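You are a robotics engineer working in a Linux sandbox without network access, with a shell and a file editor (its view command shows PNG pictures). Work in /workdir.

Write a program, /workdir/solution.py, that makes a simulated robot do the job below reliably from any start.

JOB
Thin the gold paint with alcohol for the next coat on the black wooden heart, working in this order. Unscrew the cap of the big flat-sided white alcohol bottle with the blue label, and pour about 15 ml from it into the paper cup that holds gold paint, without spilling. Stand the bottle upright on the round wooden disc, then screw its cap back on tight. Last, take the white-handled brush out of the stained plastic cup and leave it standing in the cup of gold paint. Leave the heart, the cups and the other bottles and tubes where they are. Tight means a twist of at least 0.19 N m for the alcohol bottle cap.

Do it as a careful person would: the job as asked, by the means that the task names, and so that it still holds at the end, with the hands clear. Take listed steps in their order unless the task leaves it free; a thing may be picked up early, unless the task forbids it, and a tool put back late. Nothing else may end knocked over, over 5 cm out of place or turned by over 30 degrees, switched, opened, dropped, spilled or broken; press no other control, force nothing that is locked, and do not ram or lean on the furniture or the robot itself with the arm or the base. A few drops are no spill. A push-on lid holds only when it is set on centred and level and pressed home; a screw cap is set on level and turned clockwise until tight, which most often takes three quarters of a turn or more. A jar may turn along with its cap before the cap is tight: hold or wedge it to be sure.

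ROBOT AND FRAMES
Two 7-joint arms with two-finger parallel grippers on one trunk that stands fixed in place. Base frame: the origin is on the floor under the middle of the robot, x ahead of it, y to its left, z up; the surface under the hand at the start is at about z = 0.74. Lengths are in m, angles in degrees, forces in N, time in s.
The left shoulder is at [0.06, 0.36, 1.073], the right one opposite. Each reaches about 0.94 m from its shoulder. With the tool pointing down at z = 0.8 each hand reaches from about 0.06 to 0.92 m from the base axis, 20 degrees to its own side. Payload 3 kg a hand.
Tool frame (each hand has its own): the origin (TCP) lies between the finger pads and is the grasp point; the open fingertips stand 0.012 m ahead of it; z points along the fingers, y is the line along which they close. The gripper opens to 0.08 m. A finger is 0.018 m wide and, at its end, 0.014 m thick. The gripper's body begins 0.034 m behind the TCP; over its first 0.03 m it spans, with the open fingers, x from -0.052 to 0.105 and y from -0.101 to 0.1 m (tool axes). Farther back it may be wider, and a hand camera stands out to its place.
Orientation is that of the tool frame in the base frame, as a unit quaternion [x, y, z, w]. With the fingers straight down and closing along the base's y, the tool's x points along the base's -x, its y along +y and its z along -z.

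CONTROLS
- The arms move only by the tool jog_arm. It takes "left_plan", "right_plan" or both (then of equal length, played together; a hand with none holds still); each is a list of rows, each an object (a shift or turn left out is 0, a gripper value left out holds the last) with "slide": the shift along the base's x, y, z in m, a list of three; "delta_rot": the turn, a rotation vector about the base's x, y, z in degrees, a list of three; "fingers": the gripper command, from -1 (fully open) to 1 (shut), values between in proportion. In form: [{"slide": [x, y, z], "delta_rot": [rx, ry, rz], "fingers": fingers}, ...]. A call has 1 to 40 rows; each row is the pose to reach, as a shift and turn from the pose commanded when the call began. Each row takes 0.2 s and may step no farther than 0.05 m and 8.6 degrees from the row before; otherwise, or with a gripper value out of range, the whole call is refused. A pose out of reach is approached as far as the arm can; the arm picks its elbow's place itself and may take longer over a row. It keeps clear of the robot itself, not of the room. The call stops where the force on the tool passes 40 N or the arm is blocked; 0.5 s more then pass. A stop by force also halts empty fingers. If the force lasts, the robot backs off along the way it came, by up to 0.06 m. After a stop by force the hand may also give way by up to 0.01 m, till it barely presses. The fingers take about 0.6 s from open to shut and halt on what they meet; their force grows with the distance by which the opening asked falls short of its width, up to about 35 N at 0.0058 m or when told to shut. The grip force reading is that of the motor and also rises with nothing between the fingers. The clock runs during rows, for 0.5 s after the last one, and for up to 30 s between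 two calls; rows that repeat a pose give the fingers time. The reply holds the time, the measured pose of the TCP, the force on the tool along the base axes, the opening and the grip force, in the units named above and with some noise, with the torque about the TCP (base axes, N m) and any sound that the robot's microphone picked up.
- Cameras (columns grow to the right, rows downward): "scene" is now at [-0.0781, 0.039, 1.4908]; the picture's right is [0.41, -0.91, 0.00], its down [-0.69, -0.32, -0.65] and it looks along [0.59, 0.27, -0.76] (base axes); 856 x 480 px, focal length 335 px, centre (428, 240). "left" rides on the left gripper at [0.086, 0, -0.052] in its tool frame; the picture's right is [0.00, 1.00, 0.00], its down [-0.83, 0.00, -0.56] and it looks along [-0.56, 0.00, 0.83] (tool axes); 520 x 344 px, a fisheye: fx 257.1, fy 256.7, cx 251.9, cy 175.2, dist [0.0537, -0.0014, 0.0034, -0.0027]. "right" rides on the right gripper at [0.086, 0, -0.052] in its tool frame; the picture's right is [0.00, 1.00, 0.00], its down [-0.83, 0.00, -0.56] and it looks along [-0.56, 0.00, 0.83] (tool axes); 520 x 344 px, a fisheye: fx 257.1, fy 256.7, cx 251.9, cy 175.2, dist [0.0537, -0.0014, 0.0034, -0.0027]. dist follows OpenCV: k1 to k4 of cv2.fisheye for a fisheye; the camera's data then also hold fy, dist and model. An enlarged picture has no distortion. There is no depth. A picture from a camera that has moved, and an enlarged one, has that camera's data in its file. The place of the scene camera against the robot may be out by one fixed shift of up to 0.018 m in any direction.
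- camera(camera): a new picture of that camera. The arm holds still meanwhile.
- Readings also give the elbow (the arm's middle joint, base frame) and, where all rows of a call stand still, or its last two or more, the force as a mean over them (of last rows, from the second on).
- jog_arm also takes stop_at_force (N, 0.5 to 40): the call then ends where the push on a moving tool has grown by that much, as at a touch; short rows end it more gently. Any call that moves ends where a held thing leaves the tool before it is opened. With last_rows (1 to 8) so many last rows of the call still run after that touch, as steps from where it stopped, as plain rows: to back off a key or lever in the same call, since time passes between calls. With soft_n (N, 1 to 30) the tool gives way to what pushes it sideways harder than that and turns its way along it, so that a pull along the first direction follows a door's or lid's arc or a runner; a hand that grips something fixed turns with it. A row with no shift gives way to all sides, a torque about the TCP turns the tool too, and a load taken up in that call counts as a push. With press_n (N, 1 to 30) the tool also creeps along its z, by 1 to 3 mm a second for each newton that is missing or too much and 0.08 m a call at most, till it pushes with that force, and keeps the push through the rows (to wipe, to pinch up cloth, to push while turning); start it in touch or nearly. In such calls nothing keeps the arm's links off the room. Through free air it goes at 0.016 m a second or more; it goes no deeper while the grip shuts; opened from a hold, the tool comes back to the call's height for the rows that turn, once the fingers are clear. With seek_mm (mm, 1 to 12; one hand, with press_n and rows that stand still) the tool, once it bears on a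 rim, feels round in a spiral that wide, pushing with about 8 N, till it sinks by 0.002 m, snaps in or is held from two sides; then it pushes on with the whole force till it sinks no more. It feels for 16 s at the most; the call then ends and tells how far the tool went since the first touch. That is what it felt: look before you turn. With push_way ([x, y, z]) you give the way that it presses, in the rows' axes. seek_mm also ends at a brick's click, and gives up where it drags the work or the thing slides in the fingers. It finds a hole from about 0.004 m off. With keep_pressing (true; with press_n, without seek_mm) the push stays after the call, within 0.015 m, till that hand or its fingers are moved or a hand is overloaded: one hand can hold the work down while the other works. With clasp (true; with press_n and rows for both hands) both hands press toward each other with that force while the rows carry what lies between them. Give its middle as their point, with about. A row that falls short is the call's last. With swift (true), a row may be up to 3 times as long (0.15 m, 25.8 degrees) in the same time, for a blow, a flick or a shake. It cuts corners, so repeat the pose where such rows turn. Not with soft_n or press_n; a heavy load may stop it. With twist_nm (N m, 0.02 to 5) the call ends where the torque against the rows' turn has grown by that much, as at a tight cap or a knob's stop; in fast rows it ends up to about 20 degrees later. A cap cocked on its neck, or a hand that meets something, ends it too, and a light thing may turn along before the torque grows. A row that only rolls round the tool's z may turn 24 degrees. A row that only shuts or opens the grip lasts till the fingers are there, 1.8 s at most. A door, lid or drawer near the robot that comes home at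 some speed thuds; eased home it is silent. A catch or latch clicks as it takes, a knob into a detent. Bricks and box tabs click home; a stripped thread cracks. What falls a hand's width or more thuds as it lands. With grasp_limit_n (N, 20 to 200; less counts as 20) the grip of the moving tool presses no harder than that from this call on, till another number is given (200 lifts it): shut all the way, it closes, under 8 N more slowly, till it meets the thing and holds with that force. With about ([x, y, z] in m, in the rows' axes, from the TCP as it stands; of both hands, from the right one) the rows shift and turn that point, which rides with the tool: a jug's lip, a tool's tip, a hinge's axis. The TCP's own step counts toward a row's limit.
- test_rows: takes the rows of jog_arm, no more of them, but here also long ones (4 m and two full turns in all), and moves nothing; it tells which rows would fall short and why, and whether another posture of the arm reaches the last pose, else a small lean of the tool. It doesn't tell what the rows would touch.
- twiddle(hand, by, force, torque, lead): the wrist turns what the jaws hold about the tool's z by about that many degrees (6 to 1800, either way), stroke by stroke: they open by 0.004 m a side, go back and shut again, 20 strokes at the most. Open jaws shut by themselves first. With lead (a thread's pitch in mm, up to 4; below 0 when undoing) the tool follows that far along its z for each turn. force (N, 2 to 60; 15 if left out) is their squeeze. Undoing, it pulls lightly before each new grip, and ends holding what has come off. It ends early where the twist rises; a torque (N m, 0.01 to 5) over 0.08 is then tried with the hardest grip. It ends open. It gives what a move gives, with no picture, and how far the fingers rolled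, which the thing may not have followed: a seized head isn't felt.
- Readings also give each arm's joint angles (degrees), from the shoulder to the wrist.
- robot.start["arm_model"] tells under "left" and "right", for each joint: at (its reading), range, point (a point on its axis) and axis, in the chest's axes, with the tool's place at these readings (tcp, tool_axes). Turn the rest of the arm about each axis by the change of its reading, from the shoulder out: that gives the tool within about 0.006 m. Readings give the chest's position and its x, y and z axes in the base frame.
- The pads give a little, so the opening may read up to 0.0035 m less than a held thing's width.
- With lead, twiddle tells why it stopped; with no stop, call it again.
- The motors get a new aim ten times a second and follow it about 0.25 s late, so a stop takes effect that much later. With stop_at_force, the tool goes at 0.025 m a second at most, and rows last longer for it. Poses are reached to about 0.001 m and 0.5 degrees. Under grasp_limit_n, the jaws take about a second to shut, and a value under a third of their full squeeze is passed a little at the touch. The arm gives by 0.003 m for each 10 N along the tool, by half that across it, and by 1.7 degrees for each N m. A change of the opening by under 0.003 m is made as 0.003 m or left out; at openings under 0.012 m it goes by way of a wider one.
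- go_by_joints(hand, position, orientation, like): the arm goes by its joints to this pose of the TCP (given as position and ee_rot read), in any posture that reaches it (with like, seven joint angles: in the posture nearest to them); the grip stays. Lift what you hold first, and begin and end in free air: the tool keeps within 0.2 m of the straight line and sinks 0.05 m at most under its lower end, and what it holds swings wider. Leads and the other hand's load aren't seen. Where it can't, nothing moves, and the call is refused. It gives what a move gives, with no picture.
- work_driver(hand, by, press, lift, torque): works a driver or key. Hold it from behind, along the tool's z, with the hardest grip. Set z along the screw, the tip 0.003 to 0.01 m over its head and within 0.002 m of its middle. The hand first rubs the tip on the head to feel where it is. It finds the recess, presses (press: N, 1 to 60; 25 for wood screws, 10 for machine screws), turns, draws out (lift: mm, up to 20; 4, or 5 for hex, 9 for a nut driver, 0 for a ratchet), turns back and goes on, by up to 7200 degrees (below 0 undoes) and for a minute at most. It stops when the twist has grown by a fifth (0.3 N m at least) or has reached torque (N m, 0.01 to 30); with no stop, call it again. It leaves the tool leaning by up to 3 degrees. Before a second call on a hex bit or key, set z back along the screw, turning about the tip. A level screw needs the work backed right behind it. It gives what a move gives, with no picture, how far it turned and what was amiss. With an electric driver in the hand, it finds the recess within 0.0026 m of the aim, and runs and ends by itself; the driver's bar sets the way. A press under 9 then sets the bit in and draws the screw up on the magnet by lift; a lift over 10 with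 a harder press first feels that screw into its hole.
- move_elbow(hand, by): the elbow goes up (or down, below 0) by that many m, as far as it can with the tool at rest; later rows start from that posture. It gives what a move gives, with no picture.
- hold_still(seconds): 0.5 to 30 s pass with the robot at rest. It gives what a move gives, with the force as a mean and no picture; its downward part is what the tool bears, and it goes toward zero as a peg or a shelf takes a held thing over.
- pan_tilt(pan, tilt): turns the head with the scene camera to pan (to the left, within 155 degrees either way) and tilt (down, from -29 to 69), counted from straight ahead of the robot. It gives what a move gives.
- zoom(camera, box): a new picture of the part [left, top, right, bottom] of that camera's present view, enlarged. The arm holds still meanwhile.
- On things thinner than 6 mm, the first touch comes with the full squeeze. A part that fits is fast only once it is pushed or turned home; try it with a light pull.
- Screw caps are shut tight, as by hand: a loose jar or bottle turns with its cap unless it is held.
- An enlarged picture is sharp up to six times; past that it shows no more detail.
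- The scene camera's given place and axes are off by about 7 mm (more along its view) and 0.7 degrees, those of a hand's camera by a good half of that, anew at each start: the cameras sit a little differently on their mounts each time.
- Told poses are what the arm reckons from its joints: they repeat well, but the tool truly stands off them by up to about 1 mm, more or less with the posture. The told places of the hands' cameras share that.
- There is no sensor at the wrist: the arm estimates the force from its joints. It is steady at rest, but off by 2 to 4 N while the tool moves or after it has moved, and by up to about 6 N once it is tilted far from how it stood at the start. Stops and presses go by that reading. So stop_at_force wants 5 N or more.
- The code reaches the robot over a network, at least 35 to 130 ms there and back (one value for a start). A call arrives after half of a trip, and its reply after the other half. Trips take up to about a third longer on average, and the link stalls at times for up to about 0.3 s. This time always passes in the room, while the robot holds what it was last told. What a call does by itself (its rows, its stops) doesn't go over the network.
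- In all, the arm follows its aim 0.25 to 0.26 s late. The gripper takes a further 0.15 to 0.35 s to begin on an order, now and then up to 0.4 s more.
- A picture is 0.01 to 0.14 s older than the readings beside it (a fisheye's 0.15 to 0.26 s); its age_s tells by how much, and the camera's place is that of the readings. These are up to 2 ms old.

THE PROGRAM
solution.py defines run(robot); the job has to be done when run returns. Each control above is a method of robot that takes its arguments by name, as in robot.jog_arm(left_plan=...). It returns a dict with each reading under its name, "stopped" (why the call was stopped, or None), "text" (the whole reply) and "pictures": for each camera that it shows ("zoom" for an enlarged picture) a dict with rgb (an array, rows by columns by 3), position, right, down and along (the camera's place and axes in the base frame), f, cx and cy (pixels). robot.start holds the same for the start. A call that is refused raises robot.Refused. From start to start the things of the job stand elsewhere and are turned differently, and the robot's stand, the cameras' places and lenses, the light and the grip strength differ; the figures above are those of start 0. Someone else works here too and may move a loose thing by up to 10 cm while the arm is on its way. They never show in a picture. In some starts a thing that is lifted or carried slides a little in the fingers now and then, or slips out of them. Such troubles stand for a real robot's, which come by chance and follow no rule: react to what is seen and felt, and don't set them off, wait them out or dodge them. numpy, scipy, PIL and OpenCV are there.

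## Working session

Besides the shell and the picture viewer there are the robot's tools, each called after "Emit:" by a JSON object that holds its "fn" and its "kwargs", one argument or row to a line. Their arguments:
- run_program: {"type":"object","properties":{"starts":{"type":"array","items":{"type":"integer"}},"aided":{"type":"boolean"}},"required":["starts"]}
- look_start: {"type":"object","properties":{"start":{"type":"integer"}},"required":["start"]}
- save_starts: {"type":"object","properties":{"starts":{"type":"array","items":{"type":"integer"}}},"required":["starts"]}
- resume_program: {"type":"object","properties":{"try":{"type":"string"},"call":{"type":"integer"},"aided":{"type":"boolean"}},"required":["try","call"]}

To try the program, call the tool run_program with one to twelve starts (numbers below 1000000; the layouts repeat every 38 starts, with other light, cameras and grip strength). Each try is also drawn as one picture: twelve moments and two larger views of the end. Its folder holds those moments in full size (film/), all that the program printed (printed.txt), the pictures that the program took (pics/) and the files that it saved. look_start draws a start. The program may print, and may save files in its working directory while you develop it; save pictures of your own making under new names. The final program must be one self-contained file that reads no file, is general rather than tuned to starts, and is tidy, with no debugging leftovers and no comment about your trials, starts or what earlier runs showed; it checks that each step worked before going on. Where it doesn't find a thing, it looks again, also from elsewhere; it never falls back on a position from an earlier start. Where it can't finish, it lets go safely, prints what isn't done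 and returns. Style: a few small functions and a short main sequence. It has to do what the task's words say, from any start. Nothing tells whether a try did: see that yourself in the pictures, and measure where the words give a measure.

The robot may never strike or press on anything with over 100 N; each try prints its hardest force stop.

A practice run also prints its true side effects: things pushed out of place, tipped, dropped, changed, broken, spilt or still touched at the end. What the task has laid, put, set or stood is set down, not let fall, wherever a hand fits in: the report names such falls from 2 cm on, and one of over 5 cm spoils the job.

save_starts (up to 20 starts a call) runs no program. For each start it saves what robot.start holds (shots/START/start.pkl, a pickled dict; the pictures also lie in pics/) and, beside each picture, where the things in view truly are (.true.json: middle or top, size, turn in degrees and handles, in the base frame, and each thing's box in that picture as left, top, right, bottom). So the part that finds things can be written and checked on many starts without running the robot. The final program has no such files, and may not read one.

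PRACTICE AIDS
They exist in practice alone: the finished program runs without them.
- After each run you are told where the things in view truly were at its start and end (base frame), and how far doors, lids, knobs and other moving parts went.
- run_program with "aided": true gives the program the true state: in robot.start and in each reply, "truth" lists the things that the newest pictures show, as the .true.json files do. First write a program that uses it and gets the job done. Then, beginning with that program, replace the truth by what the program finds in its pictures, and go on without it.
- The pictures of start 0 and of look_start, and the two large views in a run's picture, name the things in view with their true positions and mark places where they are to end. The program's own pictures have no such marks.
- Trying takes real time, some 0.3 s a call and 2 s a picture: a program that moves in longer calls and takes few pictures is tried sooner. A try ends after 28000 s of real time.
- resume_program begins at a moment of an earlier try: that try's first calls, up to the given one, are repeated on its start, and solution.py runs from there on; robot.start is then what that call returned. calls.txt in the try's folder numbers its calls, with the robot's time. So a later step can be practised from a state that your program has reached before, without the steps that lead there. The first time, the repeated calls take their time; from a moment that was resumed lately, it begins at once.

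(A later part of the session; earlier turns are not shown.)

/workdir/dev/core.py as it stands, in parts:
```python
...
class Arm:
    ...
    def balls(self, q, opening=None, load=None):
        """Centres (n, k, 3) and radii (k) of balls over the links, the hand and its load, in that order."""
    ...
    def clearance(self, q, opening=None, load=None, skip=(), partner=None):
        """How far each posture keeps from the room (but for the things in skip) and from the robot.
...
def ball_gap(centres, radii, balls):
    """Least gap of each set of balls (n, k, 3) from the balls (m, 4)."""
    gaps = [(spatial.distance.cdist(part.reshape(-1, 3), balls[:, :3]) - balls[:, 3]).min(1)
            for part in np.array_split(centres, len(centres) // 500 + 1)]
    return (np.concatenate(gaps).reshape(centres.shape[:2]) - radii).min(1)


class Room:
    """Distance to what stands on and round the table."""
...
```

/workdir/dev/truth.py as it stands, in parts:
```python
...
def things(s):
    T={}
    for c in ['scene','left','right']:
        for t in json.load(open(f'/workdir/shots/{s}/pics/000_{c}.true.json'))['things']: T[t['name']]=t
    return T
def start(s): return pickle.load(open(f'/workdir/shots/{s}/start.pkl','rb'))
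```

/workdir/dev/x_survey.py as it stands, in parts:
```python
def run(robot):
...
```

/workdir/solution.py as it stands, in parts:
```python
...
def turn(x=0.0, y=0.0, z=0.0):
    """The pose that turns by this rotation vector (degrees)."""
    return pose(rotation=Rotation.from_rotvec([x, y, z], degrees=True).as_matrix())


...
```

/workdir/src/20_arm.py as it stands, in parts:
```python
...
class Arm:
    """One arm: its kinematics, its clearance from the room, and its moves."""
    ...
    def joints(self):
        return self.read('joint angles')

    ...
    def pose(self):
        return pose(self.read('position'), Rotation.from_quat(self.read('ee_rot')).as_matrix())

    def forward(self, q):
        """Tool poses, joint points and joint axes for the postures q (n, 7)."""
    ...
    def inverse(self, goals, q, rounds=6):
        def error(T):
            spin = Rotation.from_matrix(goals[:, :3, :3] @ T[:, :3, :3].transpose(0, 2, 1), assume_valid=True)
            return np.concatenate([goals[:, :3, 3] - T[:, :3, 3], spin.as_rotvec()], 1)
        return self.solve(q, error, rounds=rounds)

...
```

```bash
cd /workdir && ls -la . src dev runs && cat src/10_base.py src/20_arm.py src/30_room.py
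```

```text
.:
total 56
drwxr-xr-x  9 agent agent  4096 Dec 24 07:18 .
drwxr-xr-x 22 root  root   4096 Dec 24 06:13 ..
drwxr-xr-x  2 agent agent  4096 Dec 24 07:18 __pycache__
drwxr-xr-x  3 agent agent  4096 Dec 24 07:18 dev
drwxr-xr-x  2 agent agent  4096 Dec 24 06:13 pics
drwxr-xr-x 10 agent agent  4096 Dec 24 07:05 runs
drwxr-xr-x 40 agent agent  4096 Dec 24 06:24 shots
-rw-r--r--  1 agent agent 16522 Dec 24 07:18 solution.py
drwxr-xr-x  2 agent agent  4096 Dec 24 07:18 src
drwxr-xr-x  3 agent agent  4096 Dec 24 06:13 start0

dev:
total 1672
drwxr-xr-x 3 agent agent    4096 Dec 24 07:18 .
drwxr-xr-x 9 agent agent    4096 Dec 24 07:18 ..
drwxr-xr-x 2 agent agent    4096 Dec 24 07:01 __pycache__
-rwxr-xr-x 1 agent agent     202 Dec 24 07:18 build.sh
-rw-r--r-- 1 agent agent   15664 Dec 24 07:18 core.py
-rw-r--r-- 1 agent agent     938 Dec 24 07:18 harness.py
-rw-r--r-- 1 agent agent    4282 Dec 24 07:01 kin.py
-rw-r--r-- 1 agent agent    4129 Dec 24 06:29 lib.py
-rw-r--r-- 1 agent agent 1642055 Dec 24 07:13 m0.png
-rw-r--r-- 1 agent agent     602 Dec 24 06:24 mont.py
-rw-r--r-- 1 agent agent     294 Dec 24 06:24 truth.py
-rw-r--r-- 1 agent agent    1197 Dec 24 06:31 util.py
-rw-r--r-- 1 agent agent     858 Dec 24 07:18 x_survey.py

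runs:
total 40
drwxr-xr-x 10 agent agent 4096 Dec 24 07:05 .
drwxr-xr-x  9 agent agent 4096 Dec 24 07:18 ..
drwxr-xr-x  4 agent agent 4096 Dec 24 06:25 003_start5
drwxr-xr-x  4 agent agent 4096 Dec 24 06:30 004_start13
drwxr-xr-x  4 agent agent 4096 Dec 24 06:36 005_start13
drwxr-xr-x  4 agent agent 4096 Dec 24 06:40 006_start13
drwxr-xr-x  4 agent agent 4096 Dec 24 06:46 007_start13
drwxr-xr-x  4 agent agent 4096 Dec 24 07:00 008_start13
drwxr-xr-x  4 agent agent 4096 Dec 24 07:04 009_start13
drwxr-xr-x  4 agent agent 4096 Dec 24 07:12 010_start13

src:
total 32
drwxr-xr-x 2 agent agent  4096 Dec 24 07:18 .
drwxr-xr-x 9 agent agent  4096 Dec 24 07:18 ..
-rw-r--r-- 1 agent agent  2334 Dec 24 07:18 10_base.py
-rw-r--r-- 1 agent agent 13129 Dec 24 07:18 20_arm.py
-rw-r--r-- 1 agent agent   201 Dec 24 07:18 30_room.py
"""Thin the gold paint: open the alcohol bottle, pour 15 ml, stand it on the disc, cap it, move the brush.

The hand cameras survey the table, calibrate themselves on it and map what stands there.
Every reach is then planned against that map, and every step is checked by sight or touch.
"""
import itertools

import cv2
import numpy as np
from scipy import ndimage, optimize, sparse, spatial
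from scipy.spatial.transform import Rotation

TABLE = 0.74
UP = np.array([0.0, 0.0, 1.0])
RNG = np.random.default_rng(0)


class Trouble(Exception):
    """A step could not be done."""


# ---------------------------------------------------------------- geometry

def unit(v):
    v = np.asarray(v, float)
    return v / (np.linalg.norm(v, axis=-1, keepdims=True) + 1e-12)


def turn(x=0.0, y=0.0, z=0.0):
    """The pose that turns by this rotation vector (degrees)."""
    return pose(rotation=Rotation.from_rotvec([x, y, z], degrees=True).as_matrix())


def pose(position=(0, 0, 0), rotation=np.eye(3)):
    T = np.eye(4)
    T[:3, :3], T[:3, 3] = rotation, position
    return T


def apply(T, points):
    """Points (n, 3) carried by one pose or by a stack of poses."""
    return points @ np.swapaxes(T[..., :3, :3], -1, -2) + T[..., None, :3, 3]


def raised(T, height):
    return pose(UP * height) @ T


def difference(a, b):
    """Shift and rotation vector (degrees) that lead from pose a to pose b."""
    rotation = Rotation.from_matrix(b[:3, :3] @ a[:3, :3].T)
    return b[:3, 3] - a[:3, 3], rotation.as_rotvec(degrees=True)


def between(a, b, count):
    """count poses on the straight way from a (left out) to b."""
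    shift, spin = difference(a, b)
    return [pose(a[:3, 3] + s * shift, turn(*s * spin)[:3, :3] @ a[:3, :3])
            for s in np.linspace(0, 1, count + 1)[1:]]


def slant(pitch, camera_up=True):
    """A tool that points along +x, pitch degrees below level, its jaws closing level."""
    return turn(y=90 + pitch) @ turn(z=180 * camera_up)


def ring(radius, height=0.0, count=32):
    a = np.linspace(0, 2 * np.pi, count, endpoint=False)
    return np.stack([radius * np.cos(a), radius * np.sin(a), np.full(count, height)], 1)


def ranked(scores, limit=None):
    """Indices of the finite scores, best first."""
    order = np.argsort(-scores)
    return order[np.isfinite(scores[order])][:limit]


# ---------------------------------------------------------------- the arms

CAMERA = pose([0.086, 0, -0.052]) @ turn(y=-34.25) @ turn(z=90)   # in the tool frame
# Balls that cover the hand: x, y, z in the tool frame, and radius.
HAND = np.array([(0, y, z, 0.024) for z in (-0.056, -0.092) for y in np.linspace(-0.083, 0.083, 7)]
                + [(0, 0, z, 0.048) for z in (-0.135, -0.175, -0.215, -0.255)]
                + [(-0.039, 0, -0.063, 0.025), (0.092, 0, -0.065, 0.021), (0.058, 0, -0.082, 0.013),
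                   (0, -0.065, -0.132, 0.028), (0, 0.075, -0.118, 0.02)])
# Balls that cover the links: at a joint, then so far along two joint axes, and radius.
LINKS = [(1, 1, 0.06, 2, 0, 0.08), (1, 1, -0.06, 2, 0, 0.08), (2, 1, 0, 2, 0, 0.07),
         (3, 3, 0.055, 4, 0, 0.072), (3, 3, -0.055, 4, 0, 0.072),
         (4, 4, 0.37, 5, 0, 0.065), (4, 4, 0.30, 5, 0, 0.062), (4, 4, 0.24, 5, 0.005, 0.06),
         (4, 4, 0.18, 5, 0.045, 0.052), (4, 4, 0.12, 5, 0.072, 0.046), (4, 4, 0.06, 5, 0.082, 0.05),
         (4, 4, 0, 5, 0.075, 0.062), (4, 4, 0, 5, 0.01, 0.058)]
NO_LOAD = np.zeros((0, 4))
OPEN = 0.08


class Arm:
    """One arm: its kinematics, its clearance from the room, and its moves."""

    def __init__(self, robot, state, side, room):
        self.robot, self.state, self.side, self.room = robot, state, side, room
        self.sign = 1 if side == 'left' else -1
        model, chest = state['arm_model'][side], np.array(state['chest position'])
        self.zero = np.array(model['at'])
        self.low, self.high = np.array(model['range']).T
        self.points, self.axes = model['point'] + chest, unit(model['axis'])
        self.tool = pose(model['tcp'] + chest, Rotation.from_matrix(np.transpose(model['tool_axes'])).as_matrix())
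        self.column = np.array([(*self.points[0, :2], z, 0.095) for z in np.arange(TABLE + 0.05, 1.1, 0.07)])
        self.other = None
        self.load = NO_LOAD          # balls round what the hand holds, in the tool frame
        self.mount = np.eye(4)       # true pose of the hand camera in its nominal frame

    def read(self, name):
        return np.array(self.state[f'{self.side}_{name}'])

    @property
    def joints(self):
        return self.read('joint angles')

    @property
    def pose(self):
        return pose(self.read('position'), Rotation.from_quat(self.read('ee_rot')).as_matrix())

    def forward(self, q):
        """Tool poses, joint points and joint axes for the postures q (n, 7)."""
        angles = np.radians(np.atleast_2d(q) - self.zero)[:, :, None, None]
        R, t = np.tile(np.eye(3), (len(angles), 1, 1)), np.zeros((len(angles), 3))
        points, axes = np.empty((2, len(angles), 7, 3))
        for i, (point, axis) in enumerate(zip(self.points, self.axes)):
            K = np.cross(np.eye(3), axis)
            points[:, i], axes[:, i] = R @ point + t, R @ axis
            R = R @ (np.eye(3) + np.sin(angles[:, i]) * K + (1 - np.cos(angles[:, i])) * (K @ K))
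            t = points[:, i] - R @ point
        T = np.tile(np.eye(4), (len(angles), 1, 1))
        T[:, :3, :3], T[:, :3, 3] = R, t
        return T @ self.tool, points, axes

    def solve(self, q, error, rows=slice(0, 6), rounds=6):
        """Least joint steps, as the robot takes them, that cancel these rows of error(tool poses)."""
        for _ in range(rounds):
            T, points, axes = self.forward(q)
            J = np.concatenate([np.cross(axes, T[:, None, :3, 3] - points), axes], 2)[:, :, rows]
            e = error(T)
            gram = J.transpose(0, 2, 1) @ J + 1e-4 * np.eye(J.shape[2])
            step = np.degrees(J @ np.linalg.solve(gram, e[..., None]))[..., 0]
            q = np.clip(q + step / np.maximum(1, np.abs(step).max(1, keepdims=True) / 25), self.low, self.high)
        return q, np.abs(e).max(1) < 0.002

    def inverse(self, goals, q, rounds=6):
        def error(T):
            spin = Rotation.from_matrix(goals[:, :3, :3] @ T[:, :3, :3].transpose(0, 2, 1), assume_valid=True)
            return np.concatenate([goals[:, :3, 3] - T[:, :3, 3], spin.as_rotvec()], 1)
        return self.solve(q, error, rounds=rounds)

    def balls(self, q, opening=None, load=None):
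        """Centres (n, k, 3) and radii (k) of balls over the links, the hand and its load, in that order."""
        half = (self.read('opening') if opening is None else opening) / 2
        fingers = [(0, s * (half + y), z, 0.012) for s in (-1, 1) for y, z in ((0.006, 0.003), (0.017, -0.021))]
        carried = np.vstack([HAND, fingers, self.load if load is None else load])
        T, points, axes = self.forward(q)
        links = [points[:, j] + s * axes[:, a] + t * axes[:, b] for j, a, s, b, t, _ in LINKS]
        centres = np.concatenate([np.stack(links, 1), apply(T, carried[:, :3])], 1)
        return centres, np.concatenate([[link[-1] for link in LINKS], carried[:, 3]])

    def clearance(self, q, opening=None, load=None, skip=(), partner=None):
        """How far each posture keeps from the room (but for the things in skip) and from the robot.

        partner is the posture to assume for the other arm (False: leave that arm out)."""
        centres, radii = self.balls(q, opening, load)
        body = len(LINKS) + len(HAND) + 4
        gap = (self.room.distance(centres, skip) - radii).min(1)
        gap = np.minimum(gap, (centres[:, :body, 2] - radii[:body] - TABLE).min(1))
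        gap = np.minimum(gap, ball_gap(centres[:, 8:], radii[8:], self.column) - 0.01)
        rest = self.other.column
        if partner is not False:
            c, r = self.other.balls(self.other.joints if partner is None else partner)
            rest = np.vstack([rest, np.column_stack([c[0], r])])
        return np.minimum(gap, ball_gap(centres, radii, rest) - 0.005)

    def postures(self, paths, need=0.008, seeds=10, start=None, **how):
        """For each path of tool poses (c, m, 4, 4), the best posture to begin it in, and its score.

        The score grows with the clearance and with the room left in the joints; -inf means no way.
        With start, that posture is the only one to begin from."""
        paths = np.asarray(paths)
        seeds = seeds if start is None else 1
        q = RNG.uniform(self.low, self.high, (len(paths), seeds, 7)) * [.5, .6, .5, 1, 1, .7, 1]
        q[:, :, 3], q[:, 0] = 110, self.joints if start is None else start
        which = np.repeat(np.arange(len(paths)), seeds)
        q, ok = self.inverse(paths[which, 0], q.reshape(-1, 7), 22)
        first, score = q, np.full(len(q), np.inf)
        for step in range(paths.shape[1]):
            which, first, last, score = which[ok], first[ok], q[ok], score[ok]
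            if not len(which):
                break
            q, ok = self.inverse(paths[which, step], last, 5)
            room = np.minimum(np.minimum(q - self.low, self.high - q).min(1), 2 * (q[:, 3] - 29))
            gap = self.clearance(q, **how)
            ok &= (gap > need) & (room > 4) & (np.abs(q - last).max(1) < 30)
            score = np.minimum(score, np.minimum(gap / 0.03, 1) + 0.6 * np.minimum(room / 25, 1))
        else:
            which, first, score = which[ok], first[ok], score[ok]
        score = score - 0.0006 * np.abs(first - self.joints).sum(1)
        best, begin = np.full(len(paths), -np.inf), np.zeros((len(paths), 7))
        for i in np.argsort(score):
            best[which[i]], begin[which[i]] = score[i], first[i]
        return best, begin

    def route(self, goal, upright=None, begin=None, count=24, **how):
        """Postures that lead clear of everything to the posture goal, or None.

        upright is a direction in the tool frame that has to keep pointing up."""
        ends = np.array([self.joints if begin is None else begin, goal])
        heights = self.forward(ends)[0][:, 2, 3]
        s = np.linspace(0, 1, count)
        need = np.minimum(0.025, self.clearance(ends, **how) - 0.002)
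        need = np.minimum(0.025, np.minimum(need[0] + 0.1 * s, need[1] + 0.1 * (1 - s)))
        for tries, spread in ((12, 10), (120, 45), (400, 80)):
            bend = np.linspace(0, 1, tries)[:, None, None] * np.sin(np.pi * s)[:, None]
            q = ends[0] + np.outer(s, ends[1] - ends[0]) + bend * RNG.normal(0, spread, (tries, 1, 7))
            z = (np.interp(s, [0, 1], heights) + bend[..., 0] * RNG.uniform(0, 0.3, (tries, 1))).ravel()

            def error(T):
                lean = [] if upright is None else np.cross(T[:, :3, :3] @ upright, UP).T[:2]
                return np.column_stack([z - T[:, 2, 3], *lean])
            q, ok = self.solve(q.reshape(-1, 7), error, slice(2, 3 if upright is None else 5), 10)
            ok &= self.clearance(q, **how) > np.tile(need, tries)
            q = q.reshape(tries, count, 7)
            q[:, -1] = goal
            steps = np.abs(np.diff(q, axis=1)).max(2)
            good = ok.reshape(tries, count)[:, 1:-1].all(1) & (steps.max(1) < 22)
            if good.any():
                return q[np.where(good, steps.sum(1), np.inf).argmin()]
        return None

    def call(self, control, **arguments):
        reply = getattr(self.robot, control)(**arguments)
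        self.state.update(reply)
        return reply

    def follow(self, route, upright=None):
        """Drive along a route in hops short enough to stay on it."""
        tools, at = self.forward(route)[0], 0

        def straight(end):
            line = self.forward(np.linspace(route[at], route[end], end - at + 1))[0]
            stray = np.abs(line - tools[at:end + 1]).max(0)
            return stray[:3, 3].max() < 0.008 and stray[:3, :3].max() < (0.1 if upright is None else 0.05)
        while at < len(route) - 1:
            at = next(end for end in range(len(route) - 1, at, -1) if end == at + 1 or straight(end))
            reply = self.call('go_by_joints', hand=self.side, position=tools[at, :3, 3].tolist(),
                              orientation=Rotation.from_matrix(tools[at, :3, :3]).as_quat().tolist(),
                              like=route[at].tolist())
            if reply['stopped']:
                raise Trouble(f'the {self.side} arm was stopped on its way: {reply["stopped"]}')

    def travel(self, scores, postures, upright=None, **how):
        """Go to the best of these postures that can be reached; tells which."""
        for i in ranked(scores, 8):
            route = self.route(postures[i], upright, **how)
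            if route is not None:
                try:
                    self.follow(route, upright)
                    return i
                except self.robot.Refused:
                    continue
        raise Trouble(f'the {self.side} arm finds no clear way')

    def move(self, *goals, speed=0.1, spin=25, opening=None, **options):
        """Straight moves through the goals at speed (m/s) and spin (degrees/s); tells why it stopped."""
        poses = [self.pose]
        for goal in goals:
            shift, angle = map(np.linalg.norm, difference(poses[-1], goal))
            poses += between(poses[-1], goal, int(np.ceil(max(shift / speed, angle / spin, 0.01) / 0.2)))
        grip = {} if opening is None else {'fingers': 1 - 2 * opening / OPEN}
        for i in range(0, len(poses) - 1, 40):
            steps = [difference(poses[i], p) for p in poses[i + 1:i + 41]]
            rows = [{'slide': s.tolist(), 'delta_rot': r.tolist(), **grip} for s, r in steps]
            stopped = self.call('jog_arm', **{f'{self.side}_plan': rows}, **options)['stopped']
            if stopped:
                return stopped
        return None

    def grip(self, opening, **options):
        """Set the jaws (0 shuts them); tells how far open they then are."""
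        self.call('jog_arm', **{f'{self.side}_plan': [{'fingers': 1 - 2 * opening / OPEN}]}, **options)
        return float(self.read('opening'))

    def park(self):
        spots = [pose([x, self.sign * y, z]) @ turn(z=yaw) @ slant(90, False)
                 for x, y, z in ((0.36, 0.56, 1.2), (0.42, 0.5, 1.25)) for yaw in range(-180, 180, 45)]
        self.travel(*self.postures(np.array(spots)[:, None]))

    def look(self, eyes, targets, rolls=range(0, 360, 30), merit=0.0):
        """Bring the camera to the best of these eyes, facing its target."""
        cameras = []
        for eye, target in zip(*np.broadcast_arrays(np.atleast_2d(eyes), targets)):
            along = unit(target - eye)
            right = unit(np.cross(along, [0.6, 0.8, 0]))
            camera = pose(eye, np.column_stack([right, np.cross(along, right), along]))
            cameras += [camera @ turn(z=roll) @ np.linalg.inv(CAMERA) for roll in rolls]
        scores, postures = self.postures(np.array(cameras)[:, None], need=0.02, seeds=6)
        self.travel(scores + np.repeat(merit, len(rolls) if np.ndim(merit) else 1), postures)


def ball_gap(centres, radii, balls):
    """Least gap of each set of balls (n, k, 3) from the balls (m, 4)."""
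    gaps = [(spatial.distance.cdist(part.reshape(-1, 3), balls[:, :3]) - balls[:, 3]).min(1)
            for part in np.array_split(centres, len(centres) // 500 + 1)]
    return (np.concatenate(gaps).reshape(centres.shape[:2]) - radii).min(1)


class Room:
    """Distance to what stands on and round the table."""

    def __init__(self):
        self.things = {}

    def distance(self, points, skip=()):
        return points[..., 2] - 0.98
```

```bash
cd /workdir && cat dev/build.sh dev/harness.py dev/x_survey.py dev/truth.py dev/util.py dev/mont.py
```

```text
#!/bin/bash
# build.sh [extra.py] : solution.py = src/*.py + extra
cd /workdir; cat src/[0-9]*.py > dev/core.py; cat dev/core.py $1 > solution.py; python3 -m py_compile solution.py && wc -l solution.py
import json,time,numpy as np
class Logged:
    def __init__(s,robot):
        s._r=robot; s.start=robot.start; s.Refused=robot.Refused; s._f=open('log.jsonl','w'); s._t=time.time(); s.truth={}
        s._w('start',{},robot.start)
    def _w(s,name,k,r):
        for t in r.get('truth') or []: s.truth[t['name']]=t
        s._f.write(json.dumps({'name':name,'wall':round(time.time()-s._t,1),'args':k,'r':{a:b for a,b in r.items() if a not in('pictures','text')},'tail':r.get('text','').split('head pan')[-1][-300:]},default=lambda o:np.asarray(o).tolist())+'\n'); s._f.flush()
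    def __getattr__(s,name):
        def f(**k):
            try: r=getattr(s._r,name)(**k)
            except s.Refused as e:
                print('  REFUSED',name,str(e)[:200]); s._w(name,k,{'refused':str(e)}); raise
            s._w(name,k,r)
            if r.get('stopped'): print('  stopped:',name,r['stopped'][:150])
            return r
        return f

def run(robot):
    import sys,time; sys.path.insert(0,'/workdir/dev'); from harness import Logged
    robot=Logged(robot); state=dict(robot.start); room=Room()
    L,R=[Arm(robot,state,s,room) for s in('left','right')]; L.other,R.other=R,L
    t=time.time()
    for arm in (R,L):
        arm.other.park()
        for x,y,dx,dy in [(0.27,0.43,0.1,-0.1),(0.53,0.43,0,-0.12),(0.78,0.43,0.1,-0.05),(0.8,0.13,0.08,-0.05),(0.55,0.12,0.12,-0.05),(0.28,0.12,0.08,-0.12)]:
            eye=np.array([x,arm.sign*y,1.22]); target=np.array([x+dx,arm.sign*(y+dy),TABLE])
            arm.look(eye,target); home=arm.pose
            print(arm.side,x,y,arm.joints,state['clock'],round(time.time()-t,1))
            for d in ([0,0,0],[-0.05,0,0],[0,0.05*arm.sign,0]):
                if any(d): arm.move(pose(d)@home,speed=0.2)
                robot.camera(camera=arm.side)
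import json,pickle,glob,numpy as np
def things(s):
    T={}
    for c in ['scene','left','right']:
        for t in json.load(open(f'/workdir/shots/{s}/pics/000_{c}.true.json'))['things']: T[t['name']]=t
    return T
def start(s): return pickle.load(open(f'/workdir/shots/{s}/start.pkl','rb'))
import sys; sys.path.insert(0,'/workdir/dev')
import json,cv2,glob,os,numpy as np
from lib import *
def load(f):
    f=f.replace('.png','').replace('.json','')
    p=json.load(open(f+'.json')); p={k:(np.array(v) if isinstance(v,list) else v) for k,v in p.items()}
    p['rgb']=np.ascontiguousarray(cv2.imread(f+'.png')[...,::-1]); p['file']=f; return p
def rectify(p,O,U,V,ur,vr,s):
    u=np.arange(ur[0],ur[1],s); v=np.arange(vr[1],vr[0],-s)
    X=np.array(O)+u[None,:,None]*np.array(U)+v[:,None,None]*np.array(V)
    m=proj(p,X).astype(np.float32)-0.5
    im=cv2.remap(p['rgb'][...,::-1],m[...,0],m[...,1],cv2.INTER_CUBIC)
    return im
def grid(im,ur,vr,s,g=0.02):
    o=im.copy()
    for u in np.arange(np.ceil(ur[0]/g)*g,ur[1],g):
        x=int(round((u-ur[0])/s)); cv2.line(o,(x,0),(x,im.shape[0]),(0,255,0),1); cv2.putText(o,str(int(round(u*1000))),(x+1,10),0,0.33,(0,0,255),1)
    for v in np.arange(np.ceil(vr[0]/g)*g,vr[1],g):
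        y=int(round((vr[1]-v)/s)); cv2.line(o,(0,y),(im.shape[1],y),(0,255,0),1); cv2.putText(o,str(int(round(v*1000))),(0,y-1),0,0.33,(0,0,255),1)
    return cv2.addWeighted(im,0.5,o,0.5,0)
def readlog(d): return [json.loads(l) for l in open(d+'/log.jsonl')]
import sys, cv2, numpy as np
def mont(ims, cols, out, scale=1.0):
    h=max(i.shape[0] for i in ims); w=max(i.shape[1] for i in ims)
    rows=(len(ims)+cols-1)//cols
    M=np.zeros((rows*h,cols*w,3),np.uint8)
    for k,i in enumerate(ims):
        r,c=divmod(k,cols); M[r*h:r*h+i.shape[0],c*w:c*w+i.shape[1]]=i
    if scale!=1: M=cv2.resize(M,None,fx=scale,fy=scale,interpolation=cv2.INTER_AREA if scale<1 else cv2.INTER_CUBIC)
    cv2.imwrite(out,M)
if __name__=='__main__':
    out=sys.argv[1]; cols=int(sys.argv[2]); sc=float(sys.argv[3])
    mont([cv2.imread(f) for f in sys.argv[4:]],cols,out,sc)
```

View /workdir/start0/pics/000_scene.png

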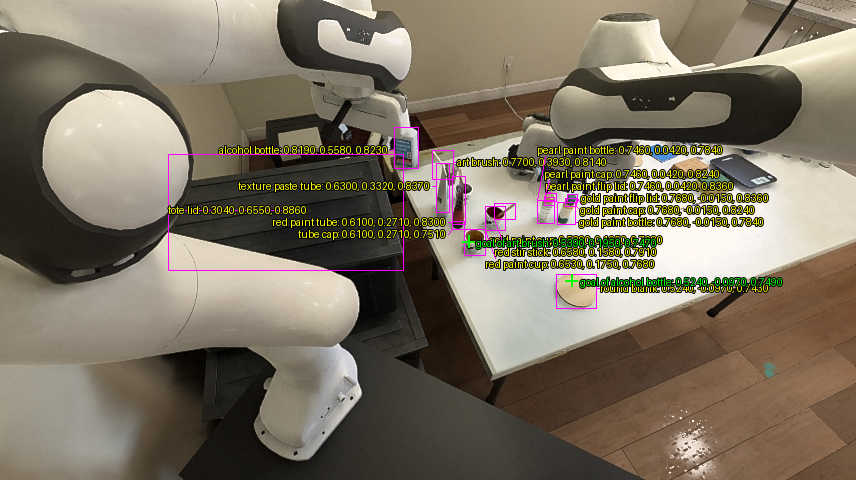

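```bash
cd /workdir && cat dev/lib.py && python3 -c "
import sys; sys.path.insert(0,'dev')
from truth import *
for k,t in things(0).items(): print(k, {a:b for a,b in t.items() if a not in ('name','box')})
s=start(0); print(s.keys()); print(s['pictures']['left'].keys())
"
```

```text
import numpy as np, json, time
from scipy.spatial.transform import Rotation as Rot
np.set_printoptions(precision=4,suppress=True,linewidth=150)
def unit(v): v=np.asarray(v,float); return v/np.linalg.norm(v)
def pose(p,R):
    T=np.eye(4); T[:3,:3]=R; T[:3,3]=p; return T
def rot(axis,deg): return Rot.from_rotvec(unit(axis)*np.radians(deg)).as_matrix()
DOWN=np.diag([-1.,1,-1])
def tool(az,pitch,flip=False):
    """tool z points to azimuth az, pitch degrees below horizontal; camera up (flip False) or down"""
    z=np.array([np.cos(np.radians(pitch)),0,-np.sin(np.radians(pitch))]); x=np.array([np.sin(np.radians(pitch)),0,np.cos(np.radians(pitch))])
    if flip: x=-x
    return rot([0,0,1],az)@np.stack([x,np.cross(z,x),z],1)
def cam_look(eye,target,up):
    """tool pose so that hand camera at eye looks at target; tool x roughly along up"""
    a=unit(np.array(target)-eye); r=unit(np.cross(a,up)); d=np.cross(a,r)
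    C=np.stack([r,d,a],1)
    Ct=np.array([[0,1,0],[-0.8268,0,-0.5626],[-0.5626,0,0.8268]]).T
    R=C@Ct.T
    return pose(np.array(eye)-R@[0.086,0,-0.052],Rot.from_matrix(R).as_matrix())
def proj(p,X):
    d=np.asarray(X,float)-p['position']
    x,y,z=d@p['right'],d@p['down'],d@p['along']
    if p.get('model')=='fisheye':
        r=np.hypot(x,y)+1e-12; t=np.arctan2(r,z); k=p['dist']; td=t*(1+k[0]*t**2+k[1]*t**4+k[2]*t**6+k[3]*t**8)
        return np.stack([p['cx']+p['f']*td*x/r,p['cy']+p['fy']*td*y/r],-1)
    return np.stack([p['cx']+p['f']*x/z,p['cy']+p['f']*y/z],-1)
class Bot:
    def __init__(s,robot):
        s.r=robot; s.last=dict(robot.start); s.log=open('log.jsonl','w'); s.T={}; s.upd(robot.start)
    def upd(s,r):
        s.last.update(r)
        for t in r.get('truth') or []: s.T[t['name']]=t
        return r
    def call(s,name,**k):
        r=getattr(s.r,name)(**k); s.upd(r)
        s.log.write(json.dumps({'name':name,'args':k,'r':{a:b for a,b in r.items() if a not in('pictures',)}},default=lambda o:np.asarray(o).tolist())+'\n'); s.log.flush()
        if r.get('stopped'): print('  STOPPED',name,r['stopped'])
        return r
    def P(s,h): return pose(s.last[h+'_position'],Rot.from_quat(s.last[h+'_ee_rot']).as_matrix())
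    def q(s,h): return np.array(s.last[h+'_joint angles'])
    def show(s,h,tag=''):
        L=s.last; print(tag,h,'t',L['clock'],'p',L[h+'_position'],'q',L[h+'_joint angles'],'F',L[h+'_wrist_force'],'T',L[h+'_ft_torque'],'open',L[h+'_opening'],'gf',L[h+'_grip_force'])
    def rows(s,A,B,step=0.04,ang=7):
        d=B[:3,3]-A[:3,3]; w=Rot.from_matrix(B[:3,:3]@A[:3,:3].T).as_rotvec(degrees=True)
        n=int(max(1,np.ceil(np.linalg.norm(d)/step),np.ceil(np.linalg.norm(w)/ang)))
        return d,w,n
    def move(s,h,B,step=0.04,ang=7,fingers=None,**k):
        d,w,n=s.rows(s.P(h),B,step,ang); done=0
        while done<n:
            m=min(40,n-done)
            rows=[{'slide':(d*(i+1)/n).tolist(),'delta_rot':(w*(i+1)/n).tolist()} for i in range(m)]
            if fingers is not None:
                for r in rows: r['fingers']=fingers
            r=s.call('jog_arm',**{h+'_plan':rows},**k); done+=m
            if r['stopped']: break
        e=np.linalg.norm(s.P(h)[:3,3]-B[:3,3]); a=np.degrees(Rot.from_matrix(B[:3,:3]@s.P(h)[:3,:3].T).magnitude())
        if e>0.003 or a>1: print('  move err',h,round(e,4),round(a,1),r['text'].split('head pan')[0][-300:] if e>0.01 else '')
        return r
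    def shift(s,h,d,**k):
        B=s.P(h); B[:3,3]+=d; return s.move(h,B,**k)
    def grip(s,h,f,**k): return s.call('jog_arm',**{h+'_plan':[{'fingers':f}]},**k)
    def cam(s,c): return s.call('camera',camera=c)['pictures'][c]
    def zoom(s,c,X,half,p=None):
        p=p or s.cam(c); u,v=proj(p,X); H,W=p['rgb'].shape[:2]
        hw=half if c!='scene' else half*W/H
        b=[int(max(0,u-hw)),int(max(0,v-half)),int(min(W,u+hw)),int(min(H,v+half))]
        return s.call('zoom',camera=c,box=b)['pictures']['zoom']
    def joints(s,h,B,like=None):
        k={} if like is None else {'like':[float(x) for x in like]}
        return s.call('go_by_joints',hand=h,position=B[:3,3].tolist(),orientation=Rot.from_matrix(B[:3,:3]).as_quat().tolist(),**k)
alcohol bottle {'centre': [0.819, 0.558, 0.823], 'size': [0.076, 0.051, 0.166], 'yaw': -83.0, 'tilt': 0, 'foot_top_z': [0.74, 0.906]}
gold paint cup {'centre': [0.539, 0.195, 0.768], 'size': [0.054, 0.054, 0.056], 'yaw': -119.0, 'tilt': 0, 'foot_top_z': [0.74, 0.796]}
round blank {'centre': [0.524, -0.097, 0.743], 'size': [0.1, 0.1, 0.006], 'yaw': -38.0, 'tilt': 0, 'foot_top_z': [0.74, 0.746]}
art brush {'centre': [0.77, 0.393, 0.814], 'size': [0.008, 0.008, 0.16], 'yaw': -136.0, 'tilt': 30, 'foot_top_z': [0.743, 0.885]}
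pearl paint flip lid {'centre': [0.746, 0.042, 0.836], 'handles': [[0.747, 0.028, 0.837]], 'moves': 'turns', 'axis': [-1.0, -0.1, 0.0], 'pivot': [0.745, 0.056, 0.832], 'now': -0.0, 'shut_open': [0.0, 150.0]}
tote lid {'centre': [0.304, 0.655, 0.886], 'size': [0.578, 0.398, 0.012], 'yaw': -50.0, 'tilt': 0, 'foot_top_z': [0.88, 0.892]}
pearl paint cap {'centre': [0.746, 0.042, 0.824], 'size': [0.027, 0.027, 0.016], 'yaw': 40.0, 'tilt': 0, 'foot_top_z': [0.816, 0.831]}
red stir stick {'centre': [0.658, 0.158, 0.791], 'size': [0.01, 0.002, 0.114], 'yaw': 25.0, 'tilt': 36, 'foot_top_z': [0.744, 0.838]}
gold paint flip lid {'centre': [0.768, -0.015, 0.836], 'handles': [[0.783, -0.018, 0.837]], 'moves': 'turns', 'axis': [-0.18, -0.98, 0.0], 'pivot': [0.754, -0.012, 0.832], 'now': -0.0, 'shut_open': [0.0, 150.0]}
texture paste tube {'centre': [0.63, 0.332, 0.837], 'size': [0.055, 0.039, 0.157], 'yaw': -146.0, 'tilt': 180, 'foot_top_z': [0.759, 0.916]}
gold paint cap {'centre': [0.768, -0.015, 0.824], 'size': [0.027, 0.027, 0.016], 'yaw': 45.0, 'tilt': 0, 'foot_top_z': [0.816, 0.831]}
red paint tube {'centre': [0.61, 0.271, 0.83], 'size': [0.045, 0.037, 0.157], 'yaw': -142.0, 'tilt': 180, 'foot_top_z': [0.752, 0.909]}
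red paint cup {'centre': [0.653, 0.175, 0.768], 'size': [0.056, 0.052, 0.056], 'yaw': 39.0, 'tilt': 0, 'foot_top_z': [0.74, 0.796]}
pearl paint bottle {'centre': [0.746, 0.042, 0.784], 'size': [0.033, 0.033, 0.088], 'yaw': 40.0, 'tilt': 0, 'foot_top_z': [0.74, 0.828]}
gold paint bottle {'centre': [0.768, -0.015, 0.784], 'size': [0.033, 0.033, 0.088], 'yaw': 45.0, 'tilt': 0, 'foot_top_z': [0.74, 0.828]}
tube cap {'centre': [0.61, 0.271, 0.751], 'size': [0.035, 0.035, 0.022], 'yaw': -142.0, 'tilt': 180, 'foot_top_z': [0.74, 0.762]}
dict_keys(['stopped', 'text', 'clock', 'left_position', 'left_ee_rot', 'left_wrist_force', 'left_ft_torque', 'left_opening', 'left_grip_force', 'left_joint angles', 'left_elbow', 'right_position', 'right_ee_rot', 'right_wrist_force', 'right_ft_torque', 'right_opening', 'right_grip_force', 'right_joint angles', 'right_elbow', 'chest position', 'chest axes', 'head pan, tilt', 'pictures', 'arm_model'])
dict_keys(['position', 'right', 'down', 'along', 'f', 'cx', 'cy', 'fy', 'dist', 'model', 'age_s', 'rgb'])
```

```bash
cd /workdir && python3 - <<'E'
import numpy as np
from scipy.spatial.transform import Rotation
import inspect, time
try:
    Rotation.from_matrix(np.eye(3)[None],assume_valid=True); print('ok')
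except Exception as e: print(e)
M=Rotation.random(3000).as_matrix()
t=time.time(); Rotation.from_matrix(M).as_rotvec(); print(time.time()-t)
E
sed -i 's/, assume_valid=True//' src/20_arm.py
cat > dev/fake.py <<'E'
import sys; sys.path.insert(0,'/workdir/dev')
import numpy as np, core, truth
from scipy.spatial.transform import Rotation
class Fake:
    """kinematic stand-in for the robot"""
    class Refused(Exception): pass
    def __init__(s,n):
        s.start=truth.start(n); s.st={k:v for k,v in s.start.items() if k!='pictures'}
        s.arms={h:core.Arm(None,s.st,h,None) for h in('left','right')}; s.n=0
    def _set(s,h,q):
        T=s.arms[h].forward(q)[0][0]
        s.st[h+'_joint angles']=q.tolist(); s.st[h+'_position']=T[:3,3].tolist(); s.st[h+'_ee_rot']=Rotation.from_matrix(T[:3,:3]).as_quat().tolist()
    def go_by_joints(s,hand,position,orientation,like):
        s._set(hand,np.array(like)); s.st['clock']+=1.5; s.n+=1; return dict(s.st,stopped=None)
    def jog_arm(s,left_plan=None,right_plan=None,**k):
        for h,pl in(('left',left_plan),('right',right_plan)):
            if not pl: continue
            a=s.arms[h]; T0=a.pose; q=a.joints[None]
            for r in pl:
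                G=core.pose(T0[:3,3]+r.get('slide',[0,0,0]),core.turn(*r.get('delta_rot',[0,0,0]))[:3,:3]@T0[:3,:3])
                q,ok=a.inverse(G[None],q)
                if 'fingers' in r: s.st[h+'_opening']=(1-r['fingers'])*0.04
            if not ok[0]: print('   fake: fell short')
            s._set(h,q[0]); s.st['clock']+=0.2*len(pl)+0.5
        s.n+=1
        return dict(s.st,stopped=None)
    def camera(s,camera): return {'pictures':{}}
E
dev/build.sh dev/x_survey.py && cd /tmp && python3 - <<'E'
import sys; sys.path.insert(0,'/workdir'); sys.path.insert(0,'/workdir/dev')
import solution, fake, numpy as np
np.set_printoptions(precision=1,suppress=True)
f=fake.Fake(0); solution.run(f); print(f.n)
E
```

```text
from_matrix() got an unexpected keyword argument 'assume_valid'
0.0029990673065185547
334 solution.pyTraceback (most recent call last):
  File "<stdin>", line 4, in <module>
  File "/workdir/solution.py", line 327, in run
    arm.other.park()
    ~~~~~~~~~~~~~~^^
  File "/workdir/solution.py", line 291, in park
    self.travel(*self.postures(np.array(spots)[:, None]))
    ~~~~~~~~~~~^^^^^^^^^^^^^^^^^^^^^^^^^^^^^^^^^^^^^^^^^^
  File "/workdir/solution.py", line 266, in travel
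    raise Trouble(f'the {self.side} arm finds no clear way')
solution.Trouble: the left arm finds no clear way
```

```bash
cd /tmp && python3 - <<'E'
import sys; sys.path.insert(0,'/workdir'); sys.path.insert(0,'/workdir/dev')
from core import *
import fake, numpy as np
np.set_printoptions(precision=3,suppress=True,linewidth=150)
f=fake.Fake(0); state=dict(f.start); room=Room()
L,R=[Arm(f,state,s,room) for s in('left','right')]; L.other,R.other=R,L
print(L.low,L.high); print(L.points); print(L.axes)
print(L.forward(L.joints)[0], L.pose)
c,r=L.balls(L.joints); print(np.column_stack([c[0],r]))
print(L.clearance(L.joints), R.clearance(R.joints))
print(ball_gap(c[:,8:],r[8:],L.column))
E
```

```text
[-164.  -99. -164.    6. -164.  -33. -209.] [164.  99. 164. 174. 164. 179. 119.]
[[ 0.06   0.36   1.073]
 [ 0.06   0.36   1.073]
 [-0.101  0.327  1.343]
 [-0.032  0.341  1.386]
 [ 0.344  0.417  1.302]
 [ 0.344  0.417  1.302]
 [ 0.431  0.434  1.195]]
[[ 0.     0.    -1.   ]
 [-0.199  0.98   0.   ]
 [ 0.509  0.103 -0.854]
 [-0.198  0.98   0.001]
 [-0.892 -0.18   0.413]
 [-0.198  0.98   0.   ]
 [-0.    -0.     1.   ]]
[[[-1.    -0.    -0.     0.431]
  [-0.     1.     0.001  0.435]
  [ 0.     0.001 -1.     1.095]
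  [ 0.     0.     0.     1.   ]]] [[-1.     0.     0.     0.43 ]
 [ 0.     1.     0.     0.435]
 [ 0.     0.    -1.     1.095]
 [ 0.     0.     0.     1.   ]]
[[ 0.048  0.419  1.073  0.08 ]
 [ 0.072  0.301  1.073  0.08 ]
 [-0.101  0.327  1.343  0.07 ]
 [-0.043  0.395  1.386  0.072]
 [-0.021  0.287  1.386  0.072]
 [ 0.014  0.35   1.455  0.065]
 [ 0.077  0.363  1.426  0.062]
 [ 0.129  0.379  1.401  0.06 ]
 [ 0.175  0.429  1.377  0.052]
 [ 0.223  0.466  1.352  0.046]
 [ 0.275  0.487  1.327  0.05 ]
 [ 0.33   0.491  1.302  0.062]
 [ 0.342  0.427  1.302  0.058]
 [ 0.431  0.352  1.151  0.024]
 [ 0.431  0.379  1.151  0.024]
 [ 0.431  0.407  1.151  0.024]
 [ 0.431  0.435  1.151  0.024]
 [ 0.431  0.462  1.151  0.024]
 [ 0.431  0.49   1.151  0.024]
 [ 0.431  0.518  1.151  0.024]
 [ 0.431  0.352  1.187  0.024]
 [ 0.431  0.379  1.187  0.024]
 [ 0.431  0.407  1.187  0.024]
 [ 0.431  0.435  1.187  0.024]
 [ 0.431  0.462  1.187  0.024]
 [ 0.431  0.49   1.187  0.024]
 [ 0.431  0.518  1.187  0.024]
 [ 0.431  0.435  1.23   0.048]
 [ 0.431  0.435  1.27   0.048]
 [ 0.431  0.435  1.31   0.048]
 [ 0.431  0.435  1.35   0.048]
 [ 0.47   0.435  1.158  0.025]
 [ 0.339  0.435  1.16   0.021]
 [ 0.373  0.435  1.177  0.013]
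 [ 0.431  0.37   1.227  0.028]
 [ 0.431  0.51   1.213  0.02 ]
 [ 0.431  0.389  1.092  0.012]
 [ 0.431  0.378  1.116  0.012]
 [ 0.431  0.481  1.092  0.012]
 [ 0.431  0.492  1.116  0.012]]
[0.013] [0.013]
[0.186]
```

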